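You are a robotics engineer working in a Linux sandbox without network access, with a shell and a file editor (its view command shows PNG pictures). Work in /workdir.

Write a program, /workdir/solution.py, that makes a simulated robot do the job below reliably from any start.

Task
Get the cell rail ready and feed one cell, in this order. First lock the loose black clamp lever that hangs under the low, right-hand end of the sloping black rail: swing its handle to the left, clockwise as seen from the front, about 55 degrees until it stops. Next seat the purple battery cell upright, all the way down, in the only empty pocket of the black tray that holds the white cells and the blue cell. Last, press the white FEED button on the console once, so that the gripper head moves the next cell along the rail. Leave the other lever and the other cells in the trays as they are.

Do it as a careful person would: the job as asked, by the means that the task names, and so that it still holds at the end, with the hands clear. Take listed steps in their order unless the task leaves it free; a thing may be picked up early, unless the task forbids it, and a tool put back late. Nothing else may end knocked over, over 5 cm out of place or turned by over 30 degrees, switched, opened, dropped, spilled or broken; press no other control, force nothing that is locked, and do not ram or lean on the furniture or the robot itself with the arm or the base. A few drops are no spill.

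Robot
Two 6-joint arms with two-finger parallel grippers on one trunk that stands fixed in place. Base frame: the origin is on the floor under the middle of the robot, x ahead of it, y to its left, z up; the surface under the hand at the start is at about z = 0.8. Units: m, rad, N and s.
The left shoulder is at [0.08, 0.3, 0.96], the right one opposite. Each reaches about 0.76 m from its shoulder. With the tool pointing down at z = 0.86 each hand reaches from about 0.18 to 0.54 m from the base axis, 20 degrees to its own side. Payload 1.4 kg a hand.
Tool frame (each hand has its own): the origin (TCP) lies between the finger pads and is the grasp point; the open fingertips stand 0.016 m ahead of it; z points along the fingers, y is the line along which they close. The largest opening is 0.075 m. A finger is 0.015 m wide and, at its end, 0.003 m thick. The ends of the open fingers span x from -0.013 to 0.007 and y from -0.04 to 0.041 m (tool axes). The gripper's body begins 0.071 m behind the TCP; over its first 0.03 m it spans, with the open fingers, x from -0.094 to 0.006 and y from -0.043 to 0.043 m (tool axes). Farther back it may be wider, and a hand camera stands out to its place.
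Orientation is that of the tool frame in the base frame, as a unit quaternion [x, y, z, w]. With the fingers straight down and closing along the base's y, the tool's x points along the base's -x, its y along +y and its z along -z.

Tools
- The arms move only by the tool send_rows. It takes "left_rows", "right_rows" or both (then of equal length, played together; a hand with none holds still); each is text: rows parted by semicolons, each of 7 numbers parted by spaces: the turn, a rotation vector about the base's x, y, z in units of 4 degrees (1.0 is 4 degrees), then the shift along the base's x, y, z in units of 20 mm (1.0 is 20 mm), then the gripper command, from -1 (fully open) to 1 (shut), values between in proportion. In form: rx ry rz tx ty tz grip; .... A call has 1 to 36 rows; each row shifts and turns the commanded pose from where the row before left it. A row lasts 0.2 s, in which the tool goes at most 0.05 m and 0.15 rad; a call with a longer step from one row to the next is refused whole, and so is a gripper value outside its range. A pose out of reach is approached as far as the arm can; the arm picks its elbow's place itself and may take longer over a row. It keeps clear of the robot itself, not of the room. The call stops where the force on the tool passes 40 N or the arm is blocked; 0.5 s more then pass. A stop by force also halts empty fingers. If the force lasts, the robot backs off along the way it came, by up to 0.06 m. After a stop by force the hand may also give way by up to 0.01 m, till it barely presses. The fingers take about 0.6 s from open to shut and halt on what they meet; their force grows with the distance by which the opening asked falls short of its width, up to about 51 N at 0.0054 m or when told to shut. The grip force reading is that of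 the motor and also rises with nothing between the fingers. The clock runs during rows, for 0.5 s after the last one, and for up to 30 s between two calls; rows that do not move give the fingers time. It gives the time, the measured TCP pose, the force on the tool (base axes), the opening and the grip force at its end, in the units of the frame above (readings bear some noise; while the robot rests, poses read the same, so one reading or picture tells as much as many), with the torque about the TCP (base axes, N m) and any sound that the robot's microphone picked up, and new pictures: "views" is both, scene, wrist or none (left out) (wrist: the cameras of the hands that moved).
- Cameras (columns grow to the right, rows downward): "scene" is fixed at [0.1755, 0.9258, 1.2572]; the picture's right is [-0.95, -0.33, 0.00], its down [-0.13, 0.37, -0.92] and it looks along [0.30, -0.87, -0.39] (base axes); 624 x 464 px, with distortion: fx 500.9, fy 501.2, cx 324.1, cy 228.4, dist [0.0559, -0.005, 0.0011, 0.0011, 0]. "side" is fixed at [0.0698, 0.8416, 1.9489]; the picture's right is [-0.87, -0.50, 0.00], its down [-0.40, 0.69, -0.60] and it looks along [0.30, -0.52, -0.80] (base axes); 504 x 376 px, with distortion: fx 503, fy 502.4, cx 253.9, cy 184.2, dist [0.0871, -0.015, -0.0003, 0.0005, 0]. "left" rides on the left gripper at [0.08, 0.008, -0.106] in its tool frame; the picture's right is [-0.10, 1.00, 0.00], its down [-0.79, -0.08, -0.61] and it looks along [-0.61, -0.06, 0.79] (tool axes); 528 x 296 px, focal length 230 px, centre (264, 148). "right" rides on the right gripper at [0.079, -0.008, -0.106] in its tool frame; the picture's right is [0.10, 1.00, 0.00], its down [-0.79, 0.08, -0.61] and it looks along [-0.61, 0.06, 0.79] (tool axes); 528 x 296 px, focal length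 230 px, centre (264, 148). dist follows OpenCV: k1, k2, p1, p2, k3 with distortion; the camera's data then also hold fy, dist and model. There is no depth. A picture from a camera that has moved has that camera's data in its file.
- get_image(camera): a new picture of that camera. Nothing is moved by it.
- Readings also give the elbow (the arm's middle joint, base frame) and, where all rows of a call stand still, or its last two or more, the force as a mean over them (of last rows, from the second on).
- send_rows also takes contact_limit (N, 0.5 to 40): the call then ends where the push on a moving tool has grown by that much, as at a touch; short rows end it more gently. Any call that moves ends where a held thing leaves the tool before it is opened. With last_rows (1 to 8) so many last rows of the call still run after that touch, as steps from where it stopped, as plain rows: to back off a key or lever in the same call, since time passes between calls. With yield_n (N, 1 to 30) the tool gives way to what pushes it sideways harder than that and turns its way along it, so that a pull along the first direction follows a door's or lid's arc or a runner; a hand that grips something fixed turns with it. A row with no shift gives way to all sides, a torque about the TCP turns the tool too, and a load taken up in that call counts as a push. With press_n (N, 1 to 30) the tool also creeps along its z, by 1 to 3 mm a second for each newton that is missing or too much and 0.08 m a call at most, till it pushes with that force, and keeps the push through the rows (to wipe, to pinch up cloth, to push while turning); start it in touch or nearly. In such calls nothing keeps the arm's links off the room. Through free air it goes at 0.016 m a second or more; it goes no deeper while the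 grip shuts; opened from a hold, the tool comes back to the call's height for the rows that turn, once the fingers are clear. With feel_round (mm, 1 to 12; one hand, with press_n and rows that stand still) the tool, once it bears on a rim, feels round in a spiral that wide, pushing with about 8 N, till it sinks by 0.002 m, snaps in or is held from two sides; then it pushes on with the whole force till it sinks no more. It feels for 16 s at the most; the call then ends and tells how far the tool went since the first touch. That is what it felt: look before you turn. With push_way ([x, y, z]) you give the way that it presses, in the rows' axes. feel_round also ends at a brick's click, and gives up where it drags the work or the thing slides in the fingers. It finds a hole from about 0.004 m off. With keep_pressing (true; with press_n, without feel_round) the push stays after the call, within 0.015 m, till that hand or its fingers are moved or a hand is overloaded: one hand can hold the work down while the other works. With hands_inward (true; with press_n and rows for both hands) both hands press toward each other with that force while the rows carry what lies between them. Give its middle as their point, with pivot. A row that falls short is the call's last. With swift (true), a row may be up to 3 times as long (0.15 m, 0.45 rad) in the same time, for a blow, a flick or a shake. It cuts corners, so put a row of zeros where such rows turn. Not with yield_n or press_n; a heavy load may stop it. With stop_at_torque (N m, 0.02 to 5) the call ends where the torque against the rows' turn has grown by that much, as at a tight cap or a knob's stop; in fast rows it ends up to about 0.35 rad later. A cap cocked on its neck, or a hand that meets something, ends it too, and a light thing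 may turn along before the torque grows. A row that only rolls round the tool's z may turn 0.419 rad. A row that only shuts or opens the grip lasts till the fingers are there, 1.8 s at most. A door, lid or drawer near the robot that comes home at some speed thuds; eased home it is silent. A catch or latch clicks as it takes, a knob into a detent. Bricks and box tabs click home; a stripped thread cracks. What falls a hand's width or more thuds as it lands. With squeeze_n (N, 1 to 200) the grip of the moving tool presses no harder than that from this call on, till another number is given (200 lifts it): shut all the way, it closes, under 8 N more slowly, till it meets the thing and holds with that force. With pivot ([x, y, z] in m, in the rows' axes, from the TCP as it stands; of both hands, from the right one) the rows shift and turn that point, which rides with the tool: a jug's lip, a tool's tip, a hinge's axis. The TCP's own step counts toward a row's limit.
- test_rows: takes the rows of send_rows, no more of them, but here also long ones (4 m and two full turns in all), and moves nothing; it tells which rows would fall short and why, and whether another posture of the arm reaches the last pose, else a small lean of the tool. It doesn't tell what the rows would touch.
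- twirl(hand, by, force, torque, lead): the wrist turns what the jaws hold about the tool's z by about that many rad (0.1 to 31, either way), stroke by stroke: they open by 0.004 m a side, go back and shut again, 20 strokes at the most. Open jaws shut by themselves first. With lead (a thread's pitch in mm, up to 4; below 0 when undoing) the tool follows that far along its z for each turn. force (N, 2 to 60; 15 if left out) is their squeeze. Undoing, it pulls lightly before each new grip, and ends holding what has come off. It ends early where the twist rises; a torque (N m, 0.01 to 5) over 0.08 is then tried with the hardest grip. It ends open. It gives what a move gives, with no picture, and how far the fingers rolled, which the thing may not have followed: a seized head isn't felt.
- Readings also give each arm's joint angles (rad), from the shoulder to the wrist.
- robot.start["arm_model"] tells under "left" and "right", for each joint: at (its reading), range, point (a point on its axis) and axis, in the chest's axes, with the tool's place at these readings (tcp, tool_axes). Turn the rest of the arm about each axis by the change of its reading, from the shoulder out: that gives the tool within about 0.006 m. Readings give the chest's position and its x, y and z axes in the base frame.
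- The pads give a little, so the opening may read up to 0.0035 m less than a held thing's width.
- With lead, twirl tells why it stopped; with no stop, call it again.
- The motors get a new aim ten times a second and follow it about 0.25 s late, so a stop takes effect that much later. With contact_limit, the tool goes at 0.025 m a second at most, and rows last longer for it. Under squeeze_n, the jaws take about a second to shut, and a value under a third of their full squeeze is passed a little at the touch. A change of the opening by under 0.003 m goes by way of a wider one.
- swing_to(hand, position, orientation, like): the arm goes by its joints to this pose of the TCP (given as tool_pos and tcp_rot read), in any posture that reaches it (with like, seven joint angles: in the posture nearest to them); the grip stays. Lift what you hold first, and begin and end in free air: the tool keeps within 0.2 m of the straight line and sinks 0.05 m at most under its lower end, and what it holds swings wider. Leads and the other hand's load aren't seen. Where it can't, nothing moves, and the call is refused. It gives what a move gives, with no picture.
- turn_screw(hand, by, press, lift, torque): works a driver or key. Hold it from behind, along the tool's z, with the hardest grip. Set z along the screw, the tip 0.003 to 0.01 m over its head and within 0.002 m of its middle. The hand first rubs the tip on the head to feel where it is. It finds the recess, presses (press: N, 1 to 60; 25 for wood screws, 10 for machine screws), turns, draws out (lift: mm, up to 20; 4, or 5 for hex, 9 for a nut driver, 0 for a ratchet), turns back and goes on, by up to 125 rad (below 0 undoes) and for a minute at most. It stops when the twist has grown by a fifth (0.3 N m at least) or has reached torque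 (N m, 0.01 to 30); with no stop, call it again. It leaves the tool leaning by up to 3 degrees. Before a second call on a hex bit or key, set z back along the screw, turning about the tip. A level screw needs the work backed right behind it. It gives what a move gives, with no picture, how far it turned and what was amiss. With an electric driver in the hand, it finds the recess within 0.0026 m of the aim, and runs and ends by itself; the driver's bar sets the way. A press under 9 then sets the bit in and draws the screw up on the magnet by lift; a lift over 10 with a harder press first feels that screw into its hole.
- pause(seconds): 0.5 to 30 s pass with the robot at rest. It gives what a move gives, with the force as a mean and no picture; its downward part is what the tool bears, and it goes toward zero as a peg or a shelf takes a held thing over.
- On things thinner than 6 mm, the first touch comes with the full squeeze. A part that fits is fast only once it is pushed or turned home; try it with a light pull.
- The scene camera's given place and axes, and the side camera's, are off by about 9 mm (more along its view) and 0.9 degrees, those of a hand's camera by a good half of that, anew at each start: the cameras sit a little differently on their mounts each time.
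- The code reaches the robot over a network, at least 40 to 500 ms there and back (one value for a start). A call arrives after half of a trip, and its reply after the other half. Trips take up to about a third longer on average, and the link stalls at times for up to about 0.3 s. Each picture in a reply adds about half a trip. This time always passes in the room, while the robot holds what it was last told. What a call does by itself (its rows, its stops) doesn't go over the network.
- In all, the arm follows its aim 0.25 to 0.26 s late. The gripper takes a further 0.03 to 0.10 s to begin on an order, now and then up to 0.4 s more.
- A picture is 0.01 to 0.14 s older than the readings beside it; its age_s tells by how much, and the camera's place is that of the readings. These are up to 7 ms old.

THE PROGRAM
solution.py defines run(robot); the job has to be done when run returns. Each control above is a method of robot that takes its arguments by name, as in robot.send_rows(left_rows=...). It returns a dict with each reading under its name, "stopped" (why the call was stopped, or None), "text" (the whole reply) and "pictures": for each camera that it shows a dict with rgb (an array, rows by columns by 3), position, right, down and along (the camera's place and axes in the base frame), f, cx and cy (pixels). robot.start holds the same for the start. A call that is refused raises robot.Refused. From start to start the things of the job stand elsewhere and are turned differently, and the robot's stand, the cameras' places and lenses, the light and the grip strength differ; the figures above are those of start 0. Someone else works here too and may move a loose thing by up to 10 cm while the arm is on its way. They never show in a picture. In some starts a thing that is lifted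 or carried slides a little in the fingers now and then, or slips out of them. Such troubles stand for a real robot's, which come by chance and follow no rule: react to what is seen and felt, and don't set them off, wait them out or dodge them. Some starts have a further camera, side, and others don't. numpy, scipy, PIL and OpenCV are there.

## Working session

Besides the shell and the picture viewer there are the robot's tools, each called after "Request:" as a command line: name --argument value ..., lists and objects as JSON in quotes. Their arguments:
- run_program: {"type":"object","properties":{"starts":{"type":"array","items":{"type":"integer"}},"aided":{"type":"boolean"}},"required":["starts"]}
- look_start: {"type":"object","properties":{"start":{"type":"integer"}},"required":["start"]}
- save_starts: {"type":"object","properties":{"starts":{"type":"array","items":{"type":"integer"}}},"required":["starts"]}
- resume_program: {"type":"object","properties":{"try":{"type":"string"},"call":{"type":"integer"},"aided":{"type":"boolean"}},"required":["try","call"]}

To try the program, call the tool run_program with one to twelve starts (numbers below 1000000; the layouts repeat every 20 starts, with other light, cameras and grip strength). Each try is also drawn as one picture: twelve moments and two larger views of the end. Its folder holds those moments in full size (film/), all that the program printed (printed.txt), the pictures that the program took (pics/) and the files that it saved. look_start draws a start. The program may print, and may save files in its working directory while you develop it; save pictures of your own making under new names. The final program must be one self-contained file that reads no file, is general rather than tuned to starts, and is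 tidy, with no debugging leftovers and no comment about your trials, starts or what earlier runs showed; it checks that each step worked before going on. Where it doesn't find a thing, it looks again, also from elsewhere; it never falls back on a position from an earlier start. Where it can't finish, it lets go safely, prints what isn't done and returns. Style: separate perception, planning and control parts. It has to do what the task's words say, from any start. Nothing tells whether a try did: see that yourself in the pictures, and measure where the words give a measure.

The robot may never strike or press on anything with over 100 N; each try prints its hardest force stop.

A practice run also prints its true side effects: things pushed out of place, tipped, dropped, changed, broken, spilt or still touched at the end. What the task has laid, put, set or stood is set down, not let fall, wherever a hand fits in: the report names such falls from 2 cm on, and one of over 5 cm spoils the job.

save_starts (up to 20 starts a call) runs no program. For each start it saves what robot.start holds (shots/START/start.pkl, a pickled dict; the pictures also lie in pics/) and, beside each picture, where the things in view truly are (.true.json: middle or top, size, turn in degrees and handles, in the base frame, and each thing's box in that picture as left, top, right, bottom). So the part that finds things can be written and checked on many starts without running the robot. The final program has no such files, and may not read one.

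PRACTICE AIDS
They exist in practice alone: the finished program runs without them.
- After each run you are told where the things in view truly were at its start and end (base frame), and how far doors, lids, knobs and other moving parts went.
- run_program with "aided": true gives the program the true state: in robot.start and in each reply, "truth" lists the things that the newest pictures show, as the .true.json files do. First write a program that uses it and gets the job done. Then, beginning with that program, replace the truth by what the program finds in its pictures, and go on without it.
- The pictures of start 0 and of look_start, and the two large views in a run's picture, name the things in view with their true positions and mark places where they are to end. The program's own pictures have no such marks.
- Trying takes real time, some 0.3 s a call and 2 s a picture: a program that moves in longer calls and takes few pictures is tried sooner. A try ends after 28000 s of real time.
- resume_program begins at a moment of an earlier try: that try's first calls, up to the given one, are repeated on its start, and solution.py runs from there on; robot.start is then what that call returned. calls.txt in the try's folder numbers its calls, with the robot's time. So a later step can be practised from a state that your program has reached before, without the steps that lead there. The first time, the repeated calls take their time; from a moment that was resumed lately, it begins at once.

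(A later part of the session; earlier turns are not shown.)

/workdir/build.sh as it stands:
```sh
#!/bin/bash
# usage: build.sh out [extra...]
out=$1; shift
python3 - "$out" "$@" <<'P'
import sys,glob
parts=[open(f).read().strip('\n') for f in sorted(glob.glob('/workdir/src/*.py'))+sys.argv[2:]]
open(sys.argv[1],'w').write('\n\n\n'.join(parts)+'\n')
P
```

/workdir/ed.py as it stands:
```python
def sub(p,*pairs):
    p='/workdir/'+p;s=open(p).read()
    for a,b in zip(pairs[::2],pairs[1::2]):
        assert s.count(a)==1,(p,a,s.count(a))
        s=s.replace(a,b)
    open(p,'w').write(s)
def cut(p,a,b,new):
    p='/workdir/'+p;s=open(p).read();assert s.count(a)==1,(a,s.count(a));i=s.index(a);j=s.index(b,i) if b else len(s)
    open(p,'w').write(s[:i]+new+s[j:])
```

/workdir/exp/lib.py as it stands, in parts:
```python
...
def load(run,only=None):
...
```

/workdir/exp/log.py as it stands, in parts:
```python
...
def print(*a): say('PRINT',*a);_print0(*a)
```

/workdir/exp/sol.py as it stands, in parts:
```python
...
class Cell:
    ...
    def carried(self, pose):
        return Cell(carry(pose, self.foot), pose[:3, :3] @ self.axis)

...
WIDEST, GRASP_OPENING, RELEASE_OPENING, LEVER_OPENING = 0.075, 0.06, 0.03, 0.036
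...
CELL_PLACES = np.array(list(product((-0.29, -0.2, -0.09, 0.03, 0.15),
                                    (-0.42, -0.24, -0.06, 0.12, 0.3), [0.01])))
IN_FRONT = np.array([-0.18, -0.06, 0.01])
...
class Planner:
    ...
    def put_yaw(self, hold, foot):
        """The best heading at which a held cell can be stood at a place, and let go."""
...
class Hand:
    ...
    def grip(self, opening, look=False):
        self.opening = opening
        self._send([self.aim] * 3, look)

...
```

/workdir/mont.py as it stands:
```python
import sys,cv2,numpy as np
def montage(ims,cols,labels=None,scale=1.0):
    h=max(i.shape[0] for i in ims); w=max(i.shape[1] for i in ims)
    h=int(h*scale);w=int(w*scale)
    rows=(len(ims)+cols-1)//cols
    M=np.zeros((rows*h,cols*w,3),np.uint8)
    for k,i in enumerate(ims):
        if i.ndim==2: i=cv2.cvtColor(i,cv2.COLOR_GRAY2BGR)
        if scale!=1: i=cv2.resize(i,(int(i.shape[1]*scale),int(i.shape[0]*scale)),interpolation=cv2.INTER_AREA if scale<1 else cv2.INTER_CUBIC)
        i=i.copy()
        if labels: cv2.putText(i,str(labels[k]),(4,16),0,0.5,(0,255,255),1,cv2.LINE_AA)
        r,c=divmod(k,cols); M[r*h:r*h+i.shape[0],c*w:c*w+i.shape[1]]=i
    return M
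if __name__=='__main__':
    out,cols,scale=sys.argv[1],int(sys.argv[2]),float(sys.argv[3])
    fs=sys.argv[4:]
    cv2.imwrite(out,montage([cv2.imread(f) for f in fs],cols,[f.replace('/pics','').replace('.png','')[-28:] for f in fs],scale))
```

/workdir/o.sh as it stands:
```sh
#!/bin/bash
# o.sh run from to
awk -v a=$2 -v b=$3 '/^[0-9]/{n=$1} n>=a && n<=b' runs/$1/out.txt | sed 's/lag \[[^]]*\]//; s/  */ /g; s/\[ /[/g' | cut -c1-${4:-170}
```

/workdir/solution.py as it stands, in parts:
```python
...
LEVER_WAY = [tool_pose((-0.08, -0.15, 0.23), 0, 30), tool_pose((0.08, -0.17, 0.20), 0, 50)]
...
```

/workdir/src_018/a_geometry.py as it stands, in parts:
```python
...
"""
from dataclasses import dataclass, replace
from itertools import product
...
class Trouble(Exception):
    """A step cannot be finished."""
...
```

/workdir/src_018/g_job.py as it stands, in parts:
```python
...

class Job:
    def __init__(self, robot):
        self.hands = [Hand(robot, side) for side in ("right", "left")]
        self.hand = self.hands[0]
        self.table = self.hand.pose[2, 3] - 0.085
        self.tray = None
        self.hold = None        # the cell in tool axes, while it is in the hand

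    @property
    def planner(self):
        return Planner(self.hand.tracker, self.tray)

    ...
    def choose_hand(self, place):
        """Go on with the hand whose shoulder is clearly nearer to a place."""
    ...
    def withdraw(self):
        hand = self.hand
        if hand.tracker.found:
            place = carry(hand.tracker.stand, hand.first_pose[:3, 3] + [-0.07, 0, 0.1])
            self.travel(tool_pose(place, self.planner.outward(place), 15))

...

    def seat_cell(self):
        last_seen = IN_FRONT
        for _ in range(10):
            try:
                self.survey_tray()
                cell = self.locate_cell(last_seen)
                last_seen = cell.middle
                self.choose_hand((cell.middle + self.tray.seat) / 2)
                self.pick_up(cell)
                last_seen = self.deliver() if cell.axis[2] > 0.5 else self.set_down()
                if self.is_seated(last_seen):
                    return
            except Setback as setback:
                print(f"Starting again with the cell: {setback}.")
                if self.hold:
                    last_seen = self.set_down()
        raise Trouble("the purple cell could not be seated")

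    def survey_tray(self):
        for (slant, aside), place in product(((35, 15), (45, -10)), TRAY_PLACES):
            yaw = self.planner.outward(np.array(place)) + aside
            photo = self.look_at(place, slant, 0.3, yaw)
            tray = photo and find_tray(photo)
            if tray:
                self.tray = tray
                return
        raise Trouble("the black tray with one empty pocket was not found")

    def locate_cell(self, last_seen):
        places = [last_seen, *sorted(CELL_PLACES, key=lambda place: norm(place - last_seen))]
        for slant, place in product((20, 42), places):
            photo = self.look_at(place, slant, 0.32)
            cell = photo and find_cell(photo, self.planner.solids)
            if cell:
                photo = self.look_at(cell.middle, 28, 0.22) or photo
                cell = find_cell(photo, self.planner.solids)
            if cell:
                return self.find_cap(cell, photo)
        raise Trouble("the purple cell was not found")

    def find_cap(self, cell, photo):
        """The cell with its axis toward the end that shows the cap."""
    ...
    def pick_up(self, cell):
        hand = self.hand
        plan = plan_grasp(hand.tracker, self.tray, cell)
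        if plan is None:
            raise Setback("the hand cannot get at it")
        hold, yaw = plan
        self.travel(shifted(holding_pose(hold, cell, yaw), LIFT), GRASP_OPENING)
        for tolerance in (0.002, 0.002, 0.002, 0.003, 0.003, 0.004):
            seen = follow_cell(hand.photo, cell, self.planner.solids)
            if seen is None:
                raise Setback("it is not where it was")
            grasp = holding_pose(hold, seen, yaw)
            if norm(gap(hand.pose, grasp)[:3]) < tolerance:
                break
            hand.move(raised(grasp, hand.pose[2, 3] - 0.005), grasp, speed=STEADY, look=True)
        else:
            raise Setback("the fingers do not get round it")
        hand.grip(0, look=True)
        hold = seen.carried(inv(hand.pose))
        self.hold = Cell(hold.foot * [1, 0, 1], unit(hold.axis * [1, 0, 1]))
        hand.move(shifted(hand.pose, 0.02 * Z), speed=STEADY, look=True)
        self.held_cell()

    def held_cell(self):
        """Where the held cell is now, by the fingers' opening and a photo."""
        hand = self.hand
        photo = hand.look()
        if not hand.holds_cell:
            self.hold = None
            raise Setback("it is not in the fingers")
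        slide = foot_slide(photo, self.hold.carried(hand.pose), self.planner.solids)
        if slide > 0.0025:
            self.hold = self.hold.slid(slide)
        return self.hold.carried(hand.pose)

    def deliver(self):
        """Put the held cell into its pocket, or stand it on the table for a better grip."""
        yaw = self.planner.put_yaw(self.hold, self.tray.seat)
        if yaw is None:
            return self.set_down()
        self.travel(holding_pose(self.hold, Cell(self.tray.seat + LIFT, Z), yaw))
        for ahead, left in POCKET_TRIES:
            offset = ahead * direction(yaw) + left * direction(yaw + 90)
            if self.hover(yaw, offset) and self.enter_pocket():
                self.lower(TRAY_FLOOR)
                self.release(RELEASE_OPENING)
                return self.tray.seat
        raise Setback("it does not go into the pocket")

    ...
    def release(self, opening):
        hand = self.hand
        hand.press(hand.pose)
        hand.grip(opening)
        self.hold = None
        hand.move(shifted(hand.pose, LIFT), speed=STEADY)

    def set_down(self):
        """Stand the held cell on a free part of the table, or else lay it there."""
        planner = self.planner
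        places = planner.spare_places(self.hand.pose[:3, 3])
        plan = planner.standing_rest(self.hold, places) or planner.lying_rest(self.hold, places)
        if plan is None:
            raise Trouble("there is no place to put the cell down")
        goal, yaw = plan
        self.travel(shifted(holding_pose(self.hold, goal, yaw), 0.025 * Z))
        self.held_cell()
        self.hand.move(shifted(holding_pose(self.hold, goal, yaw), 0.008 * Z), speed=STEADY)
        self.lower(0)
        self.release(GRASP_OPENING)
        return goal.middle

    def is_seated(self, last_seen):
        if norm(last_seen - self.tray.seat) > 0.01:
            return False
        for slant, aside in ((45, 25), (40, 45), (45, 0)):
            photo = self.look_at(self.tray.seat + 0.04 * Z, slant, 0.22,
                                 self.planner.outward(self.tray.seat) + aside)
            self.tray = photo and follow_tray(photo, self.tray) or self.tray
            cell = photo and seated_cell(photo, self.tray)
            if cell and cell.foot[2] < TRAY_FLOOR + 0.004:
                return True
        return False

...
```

```bash
cd /workdir; python3 - <<'P'
from ed import *
cut('src/g_job.py','    def seat_cell(self):','    def survey_tray(self):','''    def seat_cell(self):
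        for _ in range(10):
            with attempt():
                self.survey_tray()
                cell = self.locate_cell()
                self.choose_hand((cell.middle + self.tray.seat) / 2)
                self.pick_up(cell)
                if cell.axis[2] > 0.5:
                    self.deliver()
            self.empty_hand()
            if self.is_seated():
                return
        raise Trouble("the purple cell could not be seated")

''')
sub('src/g_job.py',
'''    def locate_cell(self, last_seen):
        places = [last_seen, *sorted(CELL_PLACES, key=lambda place: norm(place - last_seen))]
''','''    def locate_cell(self):
        places = sorted([self.last_seen, *CELL_PLACES], key=lambda at: norm(at - self.last_seen))
''',
'''            if cell:
                return self.find_cap(cell, photo)
''','''            if cell:
                self.last_seen = cell.middle
                return self.find_cap(cell, photo)
''',
'''        self.hold = None        # the cell in tool axes, while it is in the hand
''','''        self.last_seen = IN_FRONT   # where to look for the cell first
        self.hold = None            # the cell in tool axes, while it is in the hand
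''',
'''        if not hand.holds_cell:
            self.hold = None
            raise''','''        if not hand.holds_cell:
            self.forget_hold()
            raise''',
'''    def deliver(self):
        """Put the held cell into its pocket, or stand it on the table for a better grip."""
        yaw = self.planner.put_yaw(self.hold, self.tray.seat)
        if yaw is None:
            return self.set_down()
''','''    def forget_hold(self):
        self.last_seen, self.hold = self.hold.carried(self.hand.pose).middle, None

    def deliver(self):
        """Put the held cell into its pocket, unless it needs another grip for that."""
        yaw = self.planner.put_yaw(self.hold, self.tray.seat)
        if yaw is None:
            return
''',
'''                return self.tray.seat
''','''                return
''',
'''        hand.grip(opening)
        self.hold = None
''','''        hand.grip(opening)
        self.forget_hold()
''',
'''        self.release(GRASP_OPENING)
        return goal.middle

    def is_seated(self, last_seen):
        if norm(last_seen - self.tray.seat) > 0.01:
''','''        self.release(GRASP_OPENING)

    def empty_hand(self):
        for _ in range(3):
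            if self.hold:
                with attempt():
                    self.held_cell()
                    self.set_down()
        if self.hold:
            raise Trouble("the purple cell could not be put down")

    def is_seated(self):
        if norm((self.last_seen - self.tray.seat)[:2]) > 0.04:
''',
'''        if self.hold:
            self.set_down()
        self.withdraw()
''','''        self.empty_hand()
        self.withdraw()
''',
'''class Job:
''','''@contextmanager
def attempt():
    """Report a setback and go on."""
    try:
        yield
    except Setback as setback:
        print(f"Setback: {setback}.")


class Job:
''',
'"the hand cannot get at it"','"the hand cannot get at the cell"',
'"it is not where it was"','"the cell is not where it was"',
'"the fingers do not get round it"','"the fingers do not get round the cell"',
'"it is not in the fingers"','"the cell is not in the fingers"',
'"it does not go into the pocket"','"the cell does not go into the pocket"',
)
sub('src/a_geometry.py','from dataclasses import','from contextlib import contextmanager\nfrom dataclasses import')
P
./build.sh exp/sol.py; cd exp; python3 t6.py
```

```text
0 lean 20 depth 17 yaw 4 q3 1.69 put 33 out 29 route [20, 48, 48] 0.1s
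1 lean 20 depth 17 yaw 19 q3 1.10 put 36 out 36 route [93, 93, 48] 0.2s
2 lean 40 depth 17 yaw 15 q3 0.97 put 30 out 30 route [20, 18, 93, 93, 48] 1.1s
3 lean 20 depth 17 yaw 40 q3 1.32 put 25 out 25 route [93, 93, 48] 0.1s
4 lean 20 depth 17 yaw 49 q3 1.01 put 36 out 36 route [93, 93, 48] 0.1s
5 lean 35 depth 17 yaw -1 q3 0.92 put 24 out 20 route [20, 18, 94, 94, 48] 0.6s
6 lean 20 depth 17 yaw 34 q3 1.78 put 30 out 30 route [93, 93, 48] 0.1s
7 lean 30 depth 17 yaw 12 q3 0.94 put 25 out 21 route [20, 18, 94, 94, 48] 0.6s
8 lean 20 depth 17 yaw 16 q3 1.24 put 24 out 24 route [93, 93, 48] 0.2s
9 lean 20 depth 17 yaw -16 q3 1.83 put 23 out 23 route [21, 49, 48] 0.1s
10 lean 20 depth 17 yaw 43 q3 1.65 put 28 out 28 route [93, 93, 48] 0.1s
11 lean 20 depth 17 yaw 43 q3 0.96 put 35 out 35 route [93, 93, 48] 0.2s
12 lean 60 depth 12 yaw 25 q3 2.43 put 62 out 30 route [130, 91, 48] 0.2s
13 lean 48 depth 12 yaw 33 q3 0.80 put 4 out 28 route [20, 13, 89, 89, 48] 4.7s
14 lean 40 depth 17 yaw 26 q3 0.97 put 30 out 30 route [20, 18, 93, 93, 48] 1.1s
15 lean 40 depth 17 yaw -0 q3 0.96 put 11 out 19 route [20, 18, 93, 93, 48] 0.6s
16 lean 35 depth 17 yaw 26 q3 0.93 put 28 out 20 route [94, 94, 48] 0.6s
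17 lean 20 depth 17 yaw 59 q3 1.20 put 37 out 37 route [93, 93, 48] 0.2s
18 lean 30 depth 17 yaw -3 q3 0.86 put 33 out 21 route [20, 18, 94, 94, 48] 0.6s
19 lean 20 depth 17 yaw 33 q3 1.02 put 36 out 36 route [93, 93, 48] 0.2s
```

```bash
cd /workdir; cat > exp/e7.py <<'P'
import os,zlib
Job.lock_lever=lambda s:s.choose_hand(LEVER_WAY[0][:3,3])
Job.press_feed=lambda s:None
class Wrap:
    def __init__(s,r):
        s.r=r;s.start=r.start;s.Refused=r.Refused;s.armed=None
        s.rng=np.random.default_rng(zlib.crc32(np.asarray(r.start['pictures']['left']['rgb']).tobytes()))
    def send_rows(s,**k):
        if s.armed is None: return s.r.send_rows(**k)
        key=[x for x in k if x.endswith('_rows')][0];rows=k[key].split(';');n=max(1,int(len(rows)*s.armed));s.armed=None
        rows=rows[:n]+['0 0 0 0 0 0 0.33']*3+['0 0 0 0 0 0 1']*2
        r=dict(s.r.send_rows(**{**k,key:';'.join(rows[:36])}));r['stopped']='test drop';return r
_dl=Job.deliver
def _deliver(s):
    if not hasattr(s,'did'):
        s.did=1;w=s.hand.robot;w.armed=w.rng.uniform(0,1);print('drop at',round(w.armed,2))
    return _dl(s)
Job.deliver=_deliver
_run1=run
def run(robot): _run1(Wrap(robot))
P
./build.sh solution.py exp/log.py exp/e7.py
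```

```text
(no output)
```

Request:
run_program --starts '[1,2,3,5,8,10]' --aided true

```text
start 1: the program ran to its end; ended at 274 s after 65 calls; force stops 0; side effects: none; picture: runs/019_start1/film.png
truly, at the start (base frame, m): right black clamp lever middle [0.801, -0.283, 0.982], turned to 55.0 degrees (shut 0.0, open 55.0); purple returned cell middle [0.287, -0.221, 0.835], turned 16.0 degrees; black infeed tray pocket eight top [0.473, 0.003, 0.803], turned -90.0 degrees; white feed button middle [0.517, -0.079, 0.857], slid to -0.0 (shut 0.0, open 0.003); red emergency stop middle [0.517, -0.292, 0.877], slid to 0.0 (shut 0.0, open 0.006); red tester probe middle [0.522, 0.33, 0.856], slid to 0.0 (shut 0.0, open 0.013); black reset button middle [0.517, -0.239, 0.857], slid to -0.0 (shut 0.0, open 0.003); green finished tray middle [0.471, 0.21, 0.813], turned -90.0 degrees; labelled cell middle [0.528, 0.229, 0.838], turned -27.0 degrees; green cycle button middle [0.517, -0.199, 0.857], slid to -0.0 (shut 0.0, open 0.003); red main switch middle [0.571, -0.292, 0.862], turned to 90.0 degrees (shut 0.0, open 90.0); labelled cell middle [0.528, 0.191, 0.838], turned -136.0 degrees; yellow label button middle [0.517, -0.159, 0.857], slid to -0.0 (shut 0.0, open 0.003); tester contact pin middle [0.522, 0.438, 0.854], slid to -0.0 (shut 0.0, open 0.004); new cell middle [0.435, 0.117, 0.838], turned -110.0 degrees; new cell middle [0.473, 0.117, 0.838], turned 129.0 degrees
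truly, at the end (base frame, m): right black clamp lever middle [0.801, -0.283, 0.982], turned to 55.0 degrees (shut 0.0, open 55.0); purple returned cell middle [0.46, -0.003, 0.852], turned 34.0 degrees; black infeed tray pocket eight top [0.473, 0.003, 0.803], turned -90.0 degrees; white feed button middle [0.517, -0.079, 0.857], slid to -0.0 (shut 0.0, open 0.003); red tester probe middle [0.522, 0.33, 0.856], slid to 0.0 (shut 0.0, open 0.013); green finished tray middle [0.471, 0.21, 0.813], turned -90.0 degrees; labelled cell middle [0.49, 0.191, 0.838], turned -161.0 degrees; labelled cell middle [0.528, 0.229, 0.838], turned -27.0 degrees; labelled cell middle [0.528, 0.191, 0.838], turned -136.0 degrees; tester contact pin middle [0.522, 0.438, 0.854], slid to -0.0 (shut 0.0, open 0.004); new cell middle [0.435, 0.117, 0.838], turned -111.0 degrees; new cell middle [0.473, 0.117, 0.838], turned 129.0 degrees; green test button middle [0.603, 0.322, 0.845], slid to -0.0 (shut 0.0, open 0.003); red emergency stop middle [0.517, -0.292, 0.877], slid to 0.0 (shut 0.0, open 0.006); new cell middle [0.435, 0.079, 0.838], turned 94.0 degrees; new cell middle [0.473, 0.079, 0.838], turned 46.0 degrees
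truly, parts that move: right black clamp lever turns from 0 (shut) to 55 (open) degrees: 55 at the start, 55 to 55 on the way, 55 at the end; white feed button slides from 0 (shut) to 3 (open) mm: -0 at the start, -0 to -0 on the way, -0 at the end; red emergency stop slides from 0 (shut) to 6 (open) mm: 0 at the start, 0 to 0 on the way, 0 at the end; red tester probe slides from 0 (shut) to 13 (open) mm: 0 at the start, 0 to 0 on the way, 0 at the end; black reset button slides from 0 (shut) to 3 (open) mm: -0 at the start, -0 to -0 on the way, -0 at the end; green cycle button slides from 0 (shut) to 3 (open) mm: -0 at the start, -0 to -0 on the way, -0 at the end; red main switch turns from 0 (shut) to 90 (open) degrees: 90 at the start, 90 to 90 on the way, 90 at the end; yellow label button slides from 0 (shut) to 3 (open) mm: -0 at the start, -0 to -0 on the way, -0 at the end
Done: lock the clamp lever.
drop at 0.76
Setback: a move ended early: test drop.
Setback: the cell is not in the fingers.
Not done: seat the purple cell, press FEED (the purple cell was not found).

start 2: the program ran to its end; ended at 114 s after 42 calls; force stops 0; side effects: none; picture: runs/019_start2/film.png
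truly, at the start (base frame, m): right black clamp lever middle [0.801, -0.283, 0.982], turned to 55.0 degrees (shut 0.0, open 55.0); purple returned cell middle [0.427, -0.203, 0.835], turned -129.0 degrees; black infeed tray pocket eight top [0.592, 0.003, 0.803], turned -90.0 degrees; white feed button middle [0.517, -0.079, 0.857], slid to -0.0 (shut 0.0, open 0.003); red emergency stop middle [0.517, -0.292, 0.877], slid to 0.0 (shut 0.0, open 0.006); red tester probe middle [0.522, 0.33, 0.856], slid to 0.0 (shut 0.0, open 0.013); black reset button middle [0.517, -0.239, 0.857], slid to -0.0 (shut 0.0, open 0.003); green cycle button middle [0.517, -0.199, 0.857], slid to -0.0 (shut 0.0, open 0.003); red main switch middle [0.571, -0.292, 0.862], turned to 90.0 degrees (shut 0.0, open 90.0); yellow label button middle [0.517, -0.159, 0.857], slid to -0.0 (shut 0.0, open 0.003); green test button middle [0.603, 0.322, 0.845], slid to -0.0 (shut 0.0, open 0.003); blue push button middle [0.517, -0.119, 0.857], slid to -0.0 (shut 0.0, open 0.003); green finished tray middle [0.59, 0.21, 0.813], turned -90.0 degrees; labelled cell middle [0.609, 0.191, 0.838], turned -161.0 degrees; new cell middle [0.554, 0.117, 0.838], turned -110.0 degrees; cleaning brush middle [0.52, -0.52, 0.817], turned -96.0 degrees
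truly, at the end (base frame, m): right black clamp lever middle [0.801, -0.283, 0.982], turned to 55.0 degrees (shut 0.0, open 55.0); purple returned cell middle [0.593, 0.003, 0.838], turned -101.0 degrees; black infeed tray pocket eight top [0.592, 0.003, 0.803], turned -90.0 degrees; white feed button middle [0.517, -0.079, 0.857], slid to -0.0 (shut 0.0, open 0.003); red tester probe middle [0.522, 0.33, 0.856], slid to 0.0 (shut 0.0, open 0.013); green test button middle [0.603, 0.322, 0.845], slid to -0.0 (shut 0.0, open 0.003); red emergency stop middle [0.517, -0.292, 0.877], slid to 0.0 (shut 0.0, open 0.006); green finished tray middle [0.59, 0.21, 0.813], turned -90.0 degrees; black reset button middle [0.517, -0.239, 0.857], slid to -0.0 (shut 0.0, open 0.003); labelled cell middle [0.609, 0.191, 0.838], turned -161.0 degrees; new cell middle [0.554, 0.117, 0.838], turned -110.0 degrees; green cycle button middle [0.517, -0.199, 0.857], slid to -0.0 (shut 0.0, open 0.003); labelled cell middle [0.647, 0.229, 0.838], turned -27.0 degrees; new cell middle [0.592, 0.117, 0.838], turned 129.0 degrees; yellow label button middle [0.517, -0.159, 0.857], slid to -0.0 (shut 0.0, open 0.003); new cell middle [0.554, 0.079, 0.838], turned 94.0 degrees
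truly, parts that move: right black clamp lever turns from 0 (shut) to 55 (open) degrees: 55 at the start, 55 to 55 on the way, 55 at the end; white feed button slides from 0 (shut) to 3 (open) mm: -0 at the start, -0 to -0 on the way, -0 at the end; red emergency stop slides from 0 (shut) to 6 (open) mm: 0 at the start, 0 to 0 on the way, 0 at the end; red tester probe slides from 0 (shut) to 13 (open) mm: 0 at the start, 0 to 0 on the way, 0 at the end; black reset button slides from 0 (shut) to 3 (open) mm: -0 at the start, -0 to -0 on the way, -0 at the end; green cycle button slides from 0 (shut) to 3 (open) mm: -0 at the start, -0 to -0 on the way, -0 at the end; red main switch turns from 0 (shut) to 90 (open) degrees: 90 at the start, 90 to 90 on the way, 90 at the end; yellow label button slides from 0 (shut) to 3 (open) mm: -0 at the start, -0 to -0 on the way, -0 at the end
Done: lock the clamp lever.
drop at 0.32
Setback: a move ended early: test drop.
Done: seat the purple cell.
Done: press FEED.

start 3: the program ran to its end; ended at 1101 s after 227 calls; force stops 0; side effects: none; picture: runs/019_start3/film.png
truly, at the start (base frame, m): right black clamp lever middle [0.801, -0.383, 0.982], turned to 55.0 degrees (shut 0.0, open 55.0); purple returned cell middle [0.294, -0.104, 0.835], turned -63.0 degrees; black infeed tray pocket eight top [0.499, -0.097, 0.803], turned -90.0 degrees; white feed button middle [0.517, -0.179, 0.857], slid to -0.0 (shut 0.0, open 0.003); green cycle button middle [0.517, -0.299, 0.857], slid to -0.0 (shut 0.0, open 0.003); black reset button middle [0.517, -0.339, 0.857], slid to -0.0 (shut 0.0, open 0.003); yellow label button middle [0.517, -0.259, 0.857], slid to -0.0 (shut 0.0, open 0.003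); tester contact pin middle [0.522, 0.338, 0.854], slid to -0.0 (shut 0.0, open 0.004); red tester probe middle [0.522, 0.23, 0.856], slid to 0.0 (shut 0.0, open 0.013); blue push button middle [0.517, -0.219, 0.857], slid to -0.0 (shut 0.0, open 0.003); red emergency stop middle [0.517, -0.392, 0.877], slid to 0.0 (shut 0.0, open 0.006); orange charge button middle [0.52, 0.452, 0.845], slid to -0.0 (shut 0.0, open 0.003); red main switch middle [0.571, -0.392, 0.862], turned to 90.0 degrees (shut 0.0, open 90.0); new cell middle [0.461, -0.097, 0.838], turned -61.0 degrees; green test button middle [0.603, 0.222, 0.845], slid to -0.0 (shut 0.0, open 0.003); green finished tray middle [0.497, 0.11, 0.813], turned -90.0 degrees
truly, at the end (base frame, m): right black clamp lever middle [0.801, -0.383, 0.982], turned to 55.0 degrees (shut 0.0, open 55.0); purple returned cell middle [0.703, 0.225, 0.811], turned 52.0 degrees; black infeed tray pocket eight top [0.499, -0.097, 0.803], turned -90.0 degrees; white feed button middle [0.517, -0.179, 0.857], slid to -0.0 (shut 0.0, open 0.003); tester contact pin middle [0.522, 0.338, 0.854], slid to -0.0 (shut 0.0, open 0.004); red tester probe middle [0.522, 0.23, 0.856], slid to 0.0 (shut 0.0, open 0.013); orange charge button middle [0.52, 0.452, 0.845], slid to -0.0 (shut 0.0, open 0.003); green test button middle [0.603, 0.222, 0.845], slid to -0.0 (shut 0.0, open 0.003); green finished tray middle [0.497, 0.11, 0.813], turned -90.0 degrees; labelled cell middle [0.554, 0.129, 0.838], turned -27.0 degrees; green cycle button middle [0.517, -0.299, 0.857], slid to -0.0 (shut 0.0, open 0.003); labelled cell middle [0.516, 0.091, 0.838], turned -161.0 degrees; black reset button middle [0.517, -0.339, 0.857], slid to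 -0.0 (shut 0.0, open 0.003); yellow label button middle [0.517, -0.259, 0.857], slid to -0.0 (shut 0.0, open 0.003); red emergency stop middle [0.517, -0.392, 0.877], slid to 0.0 (shut 0.0, open 0.006); red charger probe middle [0.518, 0.521, 0.856], slid to 0.0 (shut 0.0, open 0.013)
truly, parts that move: right black clamp lever turns from 0 (shut) to 55 (open) degrees: 55 at the start, 55 to 55 on the way, 55 at the end; white feed button slides from 0 (shut) to 3 (open) mm: -0 at the start, -0 to -0 on the way, -0 at the end; green cycle button slides from 0 (shut) to 3 (open) mm: -0 at the start, -0 to -0 on the way, -0 at the end; black reset button slides from 0 (shut) to 3 (open) mm: -0 at the start, -0 to -0 on the way, -0 at the end; yellow label button slides from 0 (shut) to 3 (open) mm: -0 at the start, -0 to -0 on the way, -0 at the end; tester contact pin slides from 0 (shut) to 4 (open) mm: -0 at the start, -0 to -0 on the way, -0 at the end; red tester probe slides from 0 (shut) to 13 (open) mm: 0 at the start, 0 to 0 on the way, 0 at the end; blue push button slides from 0 (shut) to 3 (open) mm: -0 at the start, -0 to -0 on the way, -0 at the end
Done: lock the clamp lever.
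drop at 0.76
Setback: a move ended early: test drop.
Setback: the cell is not in the fingers.
Setback: the hand cannot get at the cell.
Setback: the hand cannot get at the cell.
Setback: the hand cannot get at the cell.
Setback: the hand cannot get at the cell.
Setback: the hand cannot get at the cell.
Setback: the hand cannot get at the cell.
Setback: the hand cannot get at the cell.
Setback: the hand cannot get at the cell.
Setback: the hand cannot get at the cell.
Not done: seat the purple cell, press FEED (the purple cell could not be seated).

start 5: the program ran to its end; ended at 313 s after 71 calls; force stops 0; side effects: none; picture: runs/019_start5/film.png
truly, at the start (base frame, m): right black clamp lever middle [0.801, -0.383, 0.982], turned to 55.0 degrees (shut 0.0, open 55.0); purple returned cell middle [0.373, -0.306, 0.835], turned 26.0 degrees; black infeed tray pocket eight top [0.62, -0.097, 0.803], turned -90.0 degrees; white feed button middle [0.517, -0.179, 0.857], slid to -0.0 (shut 0.0, open 0.003); green cycle button middle [0.517, -0.299, 0.857], slid to -0.0 (shut 0.0, open 0.003); yellow label button middle [0.517, -0.259, 0.857], slid to -0.0 (shut 0.0, open 0.003); black reset button middle [0.517, -0.339, 0.857], slid to -0.0 (shut 0.0, open 0.003); tester contact pin middle [0.522, 0.338, 0.854], slid to -0.0 (shut 0.0, open 0.004); blue push button middle [0.517, -0.219, 0.857], slid to -0.0 (shut 0.0, open 0.003); red tester probe middle [0.522, 0.23, 0.856], slid to 0.0 (shut 0.0, open 0.013); red emergency stop middle [0.517, -0.392, 0.877], slid to 0.0 (shut 0.0, open 0.006); red main switch middle [0.571, -0.392, 0.862], turned to 90.0 degrees (shut 0.0, open 90.0); orange charge button middle [0.52, 0.452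, 0.845], slid to -0.0 (shut 0.0, open 0.003); green test button middle [0.603, 0.222, 0.845], slid to -0.0 (shut 0.0, open 0.003); red charger probe middle [0.518, 0.521, 0.856], slid to 0.0 (shut 0.0, open 0.013); black charge dial middle [0.597, 0.472, 0.849], turned to 0.0 degrees (shut 0.0, open 90.0)
truly, at the end (base frame, m): right black clamp lever middle [0.801, -0.383, 0.982], turned to 55.0 degrees (shut 0.0, open 55.0); purple returned cell middle [0.611, -0.119, 0.844], turned 40.0 degrees; black infeed tray pocket eight top [0.62, -0.097, 0.803], turned -90.0 degrees; white feed button middle [0.517, -0.179, 0.857], slid to -0.0 (shut 0.0, open 0.003); tester contact pin middle [0.522, 0.338, 0.854], slid to -0.0 (shut 0.0, open 0.004); red tester probe middle [0.522, 0.23, 0.856], slid to 0.0 (shut 0.0, open 0.013); orange charge button middle [0.52, 0.452, 0.845], slid to -0.0 (shut 0.0, open 0.003); green cycle button middle [0.517, -0.299, 0.857], slid to -0.0 (shut 0.0, open 0.003); yellow label button middle [0.517, -0.259, 0.857], slid to -0.0 (shut 0.0, open 0.003); green test button middle [0.603, 0.222, 0.845], slid to -0.0 (shut 0.0, open 0.003); black reset button middle [0.517, -0.339, 0.857], slid to -0.0 (shut 0.0, open 0.003); red emergency stop middle [0.517, -0.392, 0.877], slid to 0.0 (shut 0.0, open 0.006); blue push button middle [0.517, -0.219, 0.857], slid to -0.0 (shut 0.0, open 0.003); red charger probe middle [0.518, 0.521, 0.856], slid to 0.0 (shut 0.0, open 0.013); black charge dial middle [0.597, 0.472, 0.849], turned to 0.0 degrees (shut 0.0, open 90.0); red main switch middle [0.571, -0.392, 0.862], turned to 90.0 degrees (shut 0.0, open 90.0)
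truly, parts that move: right black clamp lever turns from 0 (shut) to 55 (open) degrees: 55 at the start, 55 to 55 on the way, 55 at the end; white feed button slides from 0 (shut) to 3 (open) mm: -0 at the start, -0 to -0 on the way, -0 at the end; green cycle button slides from 0 (shut) to 3 (open) mm: -0 at the start, -0 to -0 on the way, -0 at the end; yellow label button slides from 0 (shut) to 3 (open) mm: -0 at the start, -0 to -0 on the way, -0 at the end; black reset button slides from 0 (shut) to 3 (open) mm: -0 at the start, -0 to -0 on the way, -0 at the end; tester contact pin slides from 0 (shut) to 4 (open) mm: -0 at the start, -0 to -0 on the way, -0 at the end; blue push button slides from 0 (shut) to 3 (open) mm: -0 at the start, -0 to -0 on the way, -0 at the end; red tester probe slides from 0 (shut) to 13 (open) mm: 0 at the start, 0 to 0 on the way, 0 at the end
Done: lock the clamp lever.
drop at 0.91
Setback: a move ended early: test drop.
Setback: the cell is not in the fingers.
Not done: seat the purple cell, press FEED (the purple cell was not found).

start 8: the program ran to its end; ended at 82 s after 32 calls; force stops 0; side effects: none; picture: runs/019_start8/film.png
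truly, at the start (base frame, m): right black clamp lever middle [0.801, -0.383, 0.982], turned to 55.0 degrees (shut 0.0, open 55.0); purple returned cell middle [0.315, -0.229, 0.835], turned -104.0 degrees; black infeed tray pocket eight top [0.512, -0.097, 0.803], turned -90.0 degrees; white feed button middle [0.517, -0.179, 0.857], slid to -0.0 (shut 0.0, open 0.003); green cycle button middle [0.517, -0.299, 0.857], slid to -0.0 (shut 0.0, open 0.003); yellow label button middle [0.517, -0.259, 0.857], slid to -0.0 (shut 0.0, open 0.003); black reset button middle [0.517, -0.339, 0.857], slid to -0.0 (shut 0.0, open 0.003); tester contact pin middle [0.522, 0.338, 0.854], slid to -0.0 (shut 0.0, open 0.004); red tester probe middle [0.522, 0.23, 0.856], slid to 0.0 (shut 0.0, open 0.013); blue push button middle [0.517, -0.219, 0.857], slid to -0.0 (shut 0.0, open 0.003); red emergency stop middle [0.517, -0.392, 0.877], slid to 0.0 (shut 0.0, open 0.006); red main switch middle [0.571, -0.392, 0.862], turned to 90.0 degrees (shut 0.0, open 90.0); orange charge button middle [0.52, 0.452, 0.845], slid to -0.0 (shut 0.0, open 0.003); new cell middle [0.474, -0.097, 0.838], turned -61.0 degrees; green test button middle [0.603, 0.222, 0.845], slid to -0.0 (shut 0.0, open 0.003); green finished tray middle [0.51, 0.11, 0.813], turned -90.0 degrees
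truly, at the end (base frame, m): right black clamp lever middle [0.801, -0.383, 0.982], turned to 55.0 degrees (shut 0.0, open 55.0); purple returned cell middle [0.513, -0.096, 0.838], turned -97.0 degrees; black infeed tray pocket eight top [0.512, -0.097, 0.803], turned -90.0 degrees; white feed button middle [0.517, -0.179, 0.857], slid to -0.0 (shut 0.0, open 0.003); tester contact pin middle [0.522, 0.338, 0.854], slid to -0.0 (shut 0.0, open 0.004); red tester probe middle [0.522, 0.23, 0.856], slid to 0.0 (shut 0.0, open 0.013); orange charge button middle [0.52, 0.452, 0.845], slid to -0.0 (shut 0.0, open 0.003); green cycle button middle [0.517, -0.299, 0.857], slid to -0.0 (shut 0.0, open 0.003); green test button middle [0.603, 0.222, 0.845], slid to -0.0 (shut 0.0, open 0.003); yellow label button middle [0.517, -0.259, 0.857], slid to -0.0 (shut 0.0, open 0.003); black reset button middle [0.517, -0.339, 0.857], slid to -0.0 (shut 0.0, open 0.003); red emergency stop middle [0.517, -0.392, 0.877], slid to 0.0 (shut 0.0, open 0.006); green finished tray middle [0.51, 0.11, 0.813], turned -90.0 degrees; blue push button middle [0.517, -0.219, 0.857], slid to -0.0 (shut 0.0, open 0.003); labelled cell middle [0.567, 0.129, 0.838], turned -27.0 degrees; labelled cell middle [0.529, 0.091, 0.838], turned -161.0 degrees
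truly, parts that move: right black clamp lever turns from 0 (shut) to 55 (open) degrees: 55 at the start, 55 to 55 on the way, 55 at the end; white feed button slides from 0 (shut) to 3 (open) mm: -0 at the start, -0 to -0 on the way, -0 at the end; green cycle button slides from 0 (shut) to 3 (open) mm: -0 at the start, -0 to -0 on the way, -0 at the end; yellow label button slides from 0 (shut) to 3 (open) mm: -0 at the start, -0 to -0 on the way, -0 at the end; black reset button slides from 0 (shut) to 3 (open) mm: -0 at the start, -0 to -0 on the way, -0 at the end; tester contact pin slides from 0 (shut) to 4 (open) mm: -0 at the start, -0 to -0 on the way, -0 at the end; red tester probe slides from 0 (shut) to 13 (open) mm: 0 at the start, 0 to 0 on the way, 0 at the end; blue push button slides from 0 (shut) to 3 (open) mm: -0 at the start, -0 to -0 on the way, -0 at the end
Done: lock the clamp lever.
drop at 0.47
Setback: a move ended early: test drop.
Setback: the cell is not in the fingers.
Done: seat the purple cell.
Done: press FEED.

start 10: the program ran to its end; ended at 266 s after 69 calls; force stops 0; side effects: none; picture: runs/019_start10/film.png
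truly, at the start (base frame, m): right black clamp lever middle [0.801, 0.217, 0.982], turned to 55.0 degrees (shut 0.0, open 55.0); purple returned cell middle [0.274, 0.31, 0.835], turned -148.0 degrees; black infeed tray pocket eight top [0.441, 0.503, 0.803], turned -90.0 degrees; white feed button middle [0.517, 0.421, 0.857], slid to -0.0 (shut 0.0, open 0.003); green cycle button middle [0.517, 0.301, 0.857], slid to -0.0 (shut 0.0, open 0.003); black reset button middle [0.517, 0.261, 0.857], slid to -0.0 (shut 0.0, open 0.003); yellow label button middle [0.517, 0.341, 0.857], slid to -0.0 (shut 0.0, open 0.003); blue push button middle [0.517, 0.381, 0.857], slid to -0.0 (shut 0.0, open 0.003); red emergency stop middle [0.517, 0.208, 0.877], slid to 0.0 (shut 0.0, open 0.006); red air valve middle [0.544, -0.312, 0.935], turned to 90.0 degrees (shut 0.0, open 90.0); black pressure knob middle [0.544, -0.357, 0.942], turned to 250.0 degrees (shut 0.0, open 300.0); red main switch middle [0.571, 0.208, 0.862], turned to 90.0 degrees (shut 0.0, open 90.0); new cell middle [0.403, 0.503, 0.838], turned -61.0 degrees; sponge middle [0.525, -0.15, 0.816]; new cell middle [0.403, 0.541, 0.838], turned -99.0 degrees; blue returned cell middle [0.441, 0.541, 0.838], turned -70.0 degrees
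truly, at the end (base frame, m): right black clamp lever middle [0.801, 0.217, 0.982], turned to 55.0 degrees (shut 0.0, open 55.0); purple returned cell middle [0.438, 0.491, 0.852], turned -164.0 degrees; black infeed tray pocket eight top [0.441, 0.503, 0.803], turned -90.0 degrees; white feed button middle [0.517, 0.421, 0.857], slid to -0.0 (shut 0.0, open 0.003); red air valve middle [0.544, -0.312, 0.935], turned to 90.0 degrees (shut 0.0, open 90.0); black pressure knob middle [0.544, -0.357, 0.942], turned to 250.0 degrees (shut 0.0, open 300.0); green cycle button middle [0.517, 0.301, 0.857], slid to -0.0 (shut 0.0, open 0.003); black reset button middle [0.517, 0.261, 0.857], slid to -0.0 (shut 0.0, open 0.003); red emergency stop middle [0.517, 0.208, 0.877], slid to 0.0 (shut 0.0, open 0.006); yellow label button middle [0.517, 0.341, 0.857], slid to -0.0 (shut 0.0, open 0.003); blue push button middle [0.517, 0.381, 0.857], slid to -0.0 (shut 0.0, open 0.003); new cell middle [0.403, 0.503, 0.838], turned -61.0 degrees; red main switch middle [0.571, 0.208, 0.862], turned to 90.0 degrees (shut 0.0, open 90.0); sponge middle [0.525, -0.15, 0.816]; new cell middle [0.403, 0.541, 0.838], turned -99.0 degrees; blue returned cell middle [0.441, 0.541, 0.838], turned -70.0 degrees
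truly, parts that move: right black clamp lever turns from 0 (shut) to 55 (open) degrees: 55 at the start, 55 to 55 on the way, 55 at the end; white feed button slides from 0 (shut) to 3 (open) mm: -0 at the start, -0 to -0 on the way, -0 at the end; green cycle button slides from 0 (shut) to 3 (open) mm: -0 at the start, -0 to -0 on the way, -0 at the end; black reset button slides from 0 (shut) to 3 (open) mm: -0 at the start, -0 to -0 on the way, -0 at the end; yellow label button slides from 0 (shut) to 3 (open) mm: -0 at the start, -0 to -0 on the way, -0 at the end; blue push button slides from 0 (shut) to 3 (open) mm: -0 at the start, -0 to -0 on the way, -0 at the end; red emergency stop slides from 0 (shut) to 6 (open) mm: 0 at the start, 0 to 0 on the way, 0 at the end; red air valve turns from 0 (shut) to 90 (open) degrees: 90 at the start, 90 to 90 on the way, 90 at the end
Done: lock the clamp lever.
drop at 0.83
Setback: a move ended early: test drop.
Setback: the cell is not in the fingers.
Not done: seat the purple cell, press FEED (the purple cell was not found).
```

```bash
cd /workdir; for s in 1 5 10; do ./o.sh 019_start$s 8 14 110 | grep -v marks; done; cat > /tmp/m.py <<'P'
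import sys,pickle,cv2,numpy as np
sys.path.insert(0,'/workdir')
from mont import montage
ims=[];lab=[]
for s in (1,5,10):
    L=pickle.load(open(f'/workdir/runs/019_start{s}/log.pkl','rb'))
    I=[i for i,r in enumerate(L) if 'is_seated' in r.get('who',[]) and r.get('pictures')]
    J=[i for i,r in enumerate(L) if 'locate_cell' in r.get('who',[]) and r.get('pictures') and i>I[0]]
    print(s,I,J[:3],[x for x in L[I[0]]['truth'] if 'purple' in x['name']])
    for i in (I[0],I[-1],J[0]):
        for k,p in L[i]['pictures'].items():
            ims.append((255*(p['rgb'][...,::-1]/255.)**.75).astype(np.uint8));lab.append(f'{s} {i}')
cv2.imwrite('/workdir/v/a.png',montage(ims,3,lab,1))
P
python3 /tmp/m.py
```

```text
8 move<pick_up<seat_cell 21.6 at [-230.7 -142.4 51.8] err [-0.7 -0.5 -0.2] [0. 0.2 -0.2] w 60.1 
 follow_cell [-228.1 -140.6 35.1] ax [0. 0. 57.] true-err [1.9 1.4 0.1] tilt 0 vs 0.0 46/48
9 grip<pick_up<seat_cell 23.2 at [-231.3 -142.4 51.4] err [-1.3 -0.5 -0.6] [0.2 0.2 -0.2] w 20.3 
10 move<pick_up<seat_cell 24.9 at [-231.4 -142.5 71.8] err [-0.1 -0.1 0.4] [-0.1 0.2 -0. ] w 20.3 
 foot_slide -0.5 foot [-228.2 -141.2 20.5] true-err [1.9 1.7 0.5] tilt 0 vs 0.3 
PRINT drop at 0.76
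11 move<travel<deliver 30.4 at [-44.9 81.9 133.5] err [2.1 1.5 39.2] [5.1 -7.2 -0.2] w 0.0 test drop 
PRINT Setback: a move ended early: test drop.
12 look<held_cell<empty_hand<seat_cell 31.4 at [-44.7 80.6 131.6] err [2.4 0.1 37.3] [4.8 -7. 0. ] w 0.0 
PRINT Setback: the cell is not in the fingers.
13 move<travel<look_at 33.0 at [-45.1 81.1 128.4] err [-0.5 0.5 -3.2] [-0.3 0.8 0.5] w 0.0 
14 move<travel<look_at 35.1 at [-30.1 22.9 124.5] err [-0.2 2.7 -1.6] [0.1 -0.2 0.6] w 60.1 
 follow_tray [-44. 82.5 3. ] -0.1 76/136
 seated_cell None 4/30
8 move<travel<look_at 27.7 at [-163.4 -120.1 137.5] err [-0.7 -0.7 -0.6] [-0. -0.2 -0.2] w 60.2 
 find_cell [-143.9 -126.9 35. ] ax [0. 0. 57.] true-err [0.1 0.1 0. ] tilt 0 vs 0.0 47/48 18/48
 plan_grasp (35.0, array([28., -0., 43.]), -2) 
9 move<travel<pick_up 31.5 at [-147.4 -126.4 90.5] err [-1.9 0.5 -1.4] [0.3 0.6 0.1] w 60.2 
 follow_cell [-142.8 -126.9 34.7] ax [0. 0. 57.] true-err [1.2 0.1 -0.3] tilt 0 vs 0.0 48/48
10 move<pick_up<seat_cell 33.8 at [-144.7 -126.9 51.6] err [-0.3 -0.1 0. ] [0.2 0.1 -0.3] w 60.2 
 follow_cell [-142.9 -126.3 35.1] ax [0. 0. 57.] true-err [1.1 0.7 0.1] tilt 0 vs 0.0 38/48
11 grip<pick_up<seat_cell 35.7 at [-144.8 -126.6 51.2] err [-0.4 0.2 -0.4] [0.2 0.2 -0.3] w 20.2 
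12 move<pick_up<seat_cell 37.6 at [-144.1 -126.6 70.6] err [0.8 -0. -0.6] [-0. 0.1 -0. ] w 20.2 
 foot_slide -1.0 foot [-142.3 -126.6 19.4] true-err [0.8 1.3 0.4] tilt 0 vs 0.2 
PRINT drop at 0.91
13 move<travel<deliver 44.1 at [103.2 83. 109.7] err [0.8 0.4 15.5] [0.1 -0.6 -0.1] w 0.0 test drop 
PRINT Setback: a move ended early: test drop.
14 look<held_cell<empty_hand<seat_cell 45.1 at [102.6 83. 108.9] err [0.2 0.4 14.8] [-0.1 -0.5 0.3] w 0.0 
PRINT Setback: the cell is not in the fingers.
8 move<travel<look_at 23.9 at [-245.9 -62.8 132.4] err [1. -0.8 1. ] [0.1 -0.1 -0.1] w 60.0 
 find_cell [-242.1 -110.8 35. ] ax [0. 0. 57.] true-err [0.9 0.2 0. ] tilt 0 vs 0.0 42/48 21/48
 plan_grasp (20.0, array([16., -0., 50.]), 44) 
9 move<travel<pick_up 27.1 at [-242.3 -111.6 91.3] err [1.1 0.4 -1. ] [-0.4 0.2 0.1] w 60.0 
 follow_cell [-240.6 -110.9 35. ] ax [0. 0. 57.] true-err [2.4 0.1 0. ] tilt 0 vs 0.0 47/48
10 move<pick_up<seat_cell 29.2 at [-242.2 -112.5 51.9] err [-0.2 -0.2 -0.5] [-0.2 0. -0.1] w 60.0 
 follow_cell [-240.2 -110.8 35.1] ax [0. 0. 57.] true-err [2.8 0.2 0.1] tilt 0 vs 0.0 48/48
11 grip<pick_up<seat_cell 31.0 at [-242.1 -112.2 51.3] err [-0.2 0. -1. ] [-0. 0.1 -0.1] w 20.3 
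12 move<pick_up<seat_cell 32.8 at [-242.3 -112.1 70.4] err [-0.2 0.1 -0.9] [0.1 0.1 -0.1] w 20.3 
 foot_slide -1.0 foot [-240.8 -110.3 19.2] true-err [3.3 0.6 0.2] tilt 0 vs 0.2 
PRINT drop at 0.83
13 move<travel<deliver 37.9 at [-75.9 82.6 114.1] err [1.9 1.4 19.8] [2.1 -3.8 -0. ] w 0.0 test drop 
PRINT Setback: a move ended early: test drop.
14 look<held_cell<empty_hand<seat_cell 38.7 at [-76.8 81.5 113.2] err [0.9 0.3 18.9] [1.9 -3.9 0. ] w 0.0 
PRINT Setback: the cell is not in the fingers.
1 [14, 15, 16] [20, 21, 22] [{'name': 'purple returned cell', 'centre': [0.46, -0.003, 0.852], 'size': [0.021, 0.021, 0.07], 'yaw': 34.0, 'tilt': 29, 'foot_top_z': [0.815, 0.888]}]
5 [16, 17, 18] [21, 22, 23] [{'name': 'purple returned cell', 'centre': [0.611, -0.119, 0.844], 'size': [0.021, 0.021, 0.07], 'yaw': 40.0, 'tilt': 61, 'foot_top_z': [0.816, 0.873]}]
10 [16, 17, 18] [20, 21, 22] [{'name': 'purple returned cell', 'centre': [0.438, 0.491, 0.852], 'size': [0.021, 0.021, 0.07], 'yaw': -164.0, 'tilt': 26, 'foot_top_z': [0.814, 0.89]}]
```

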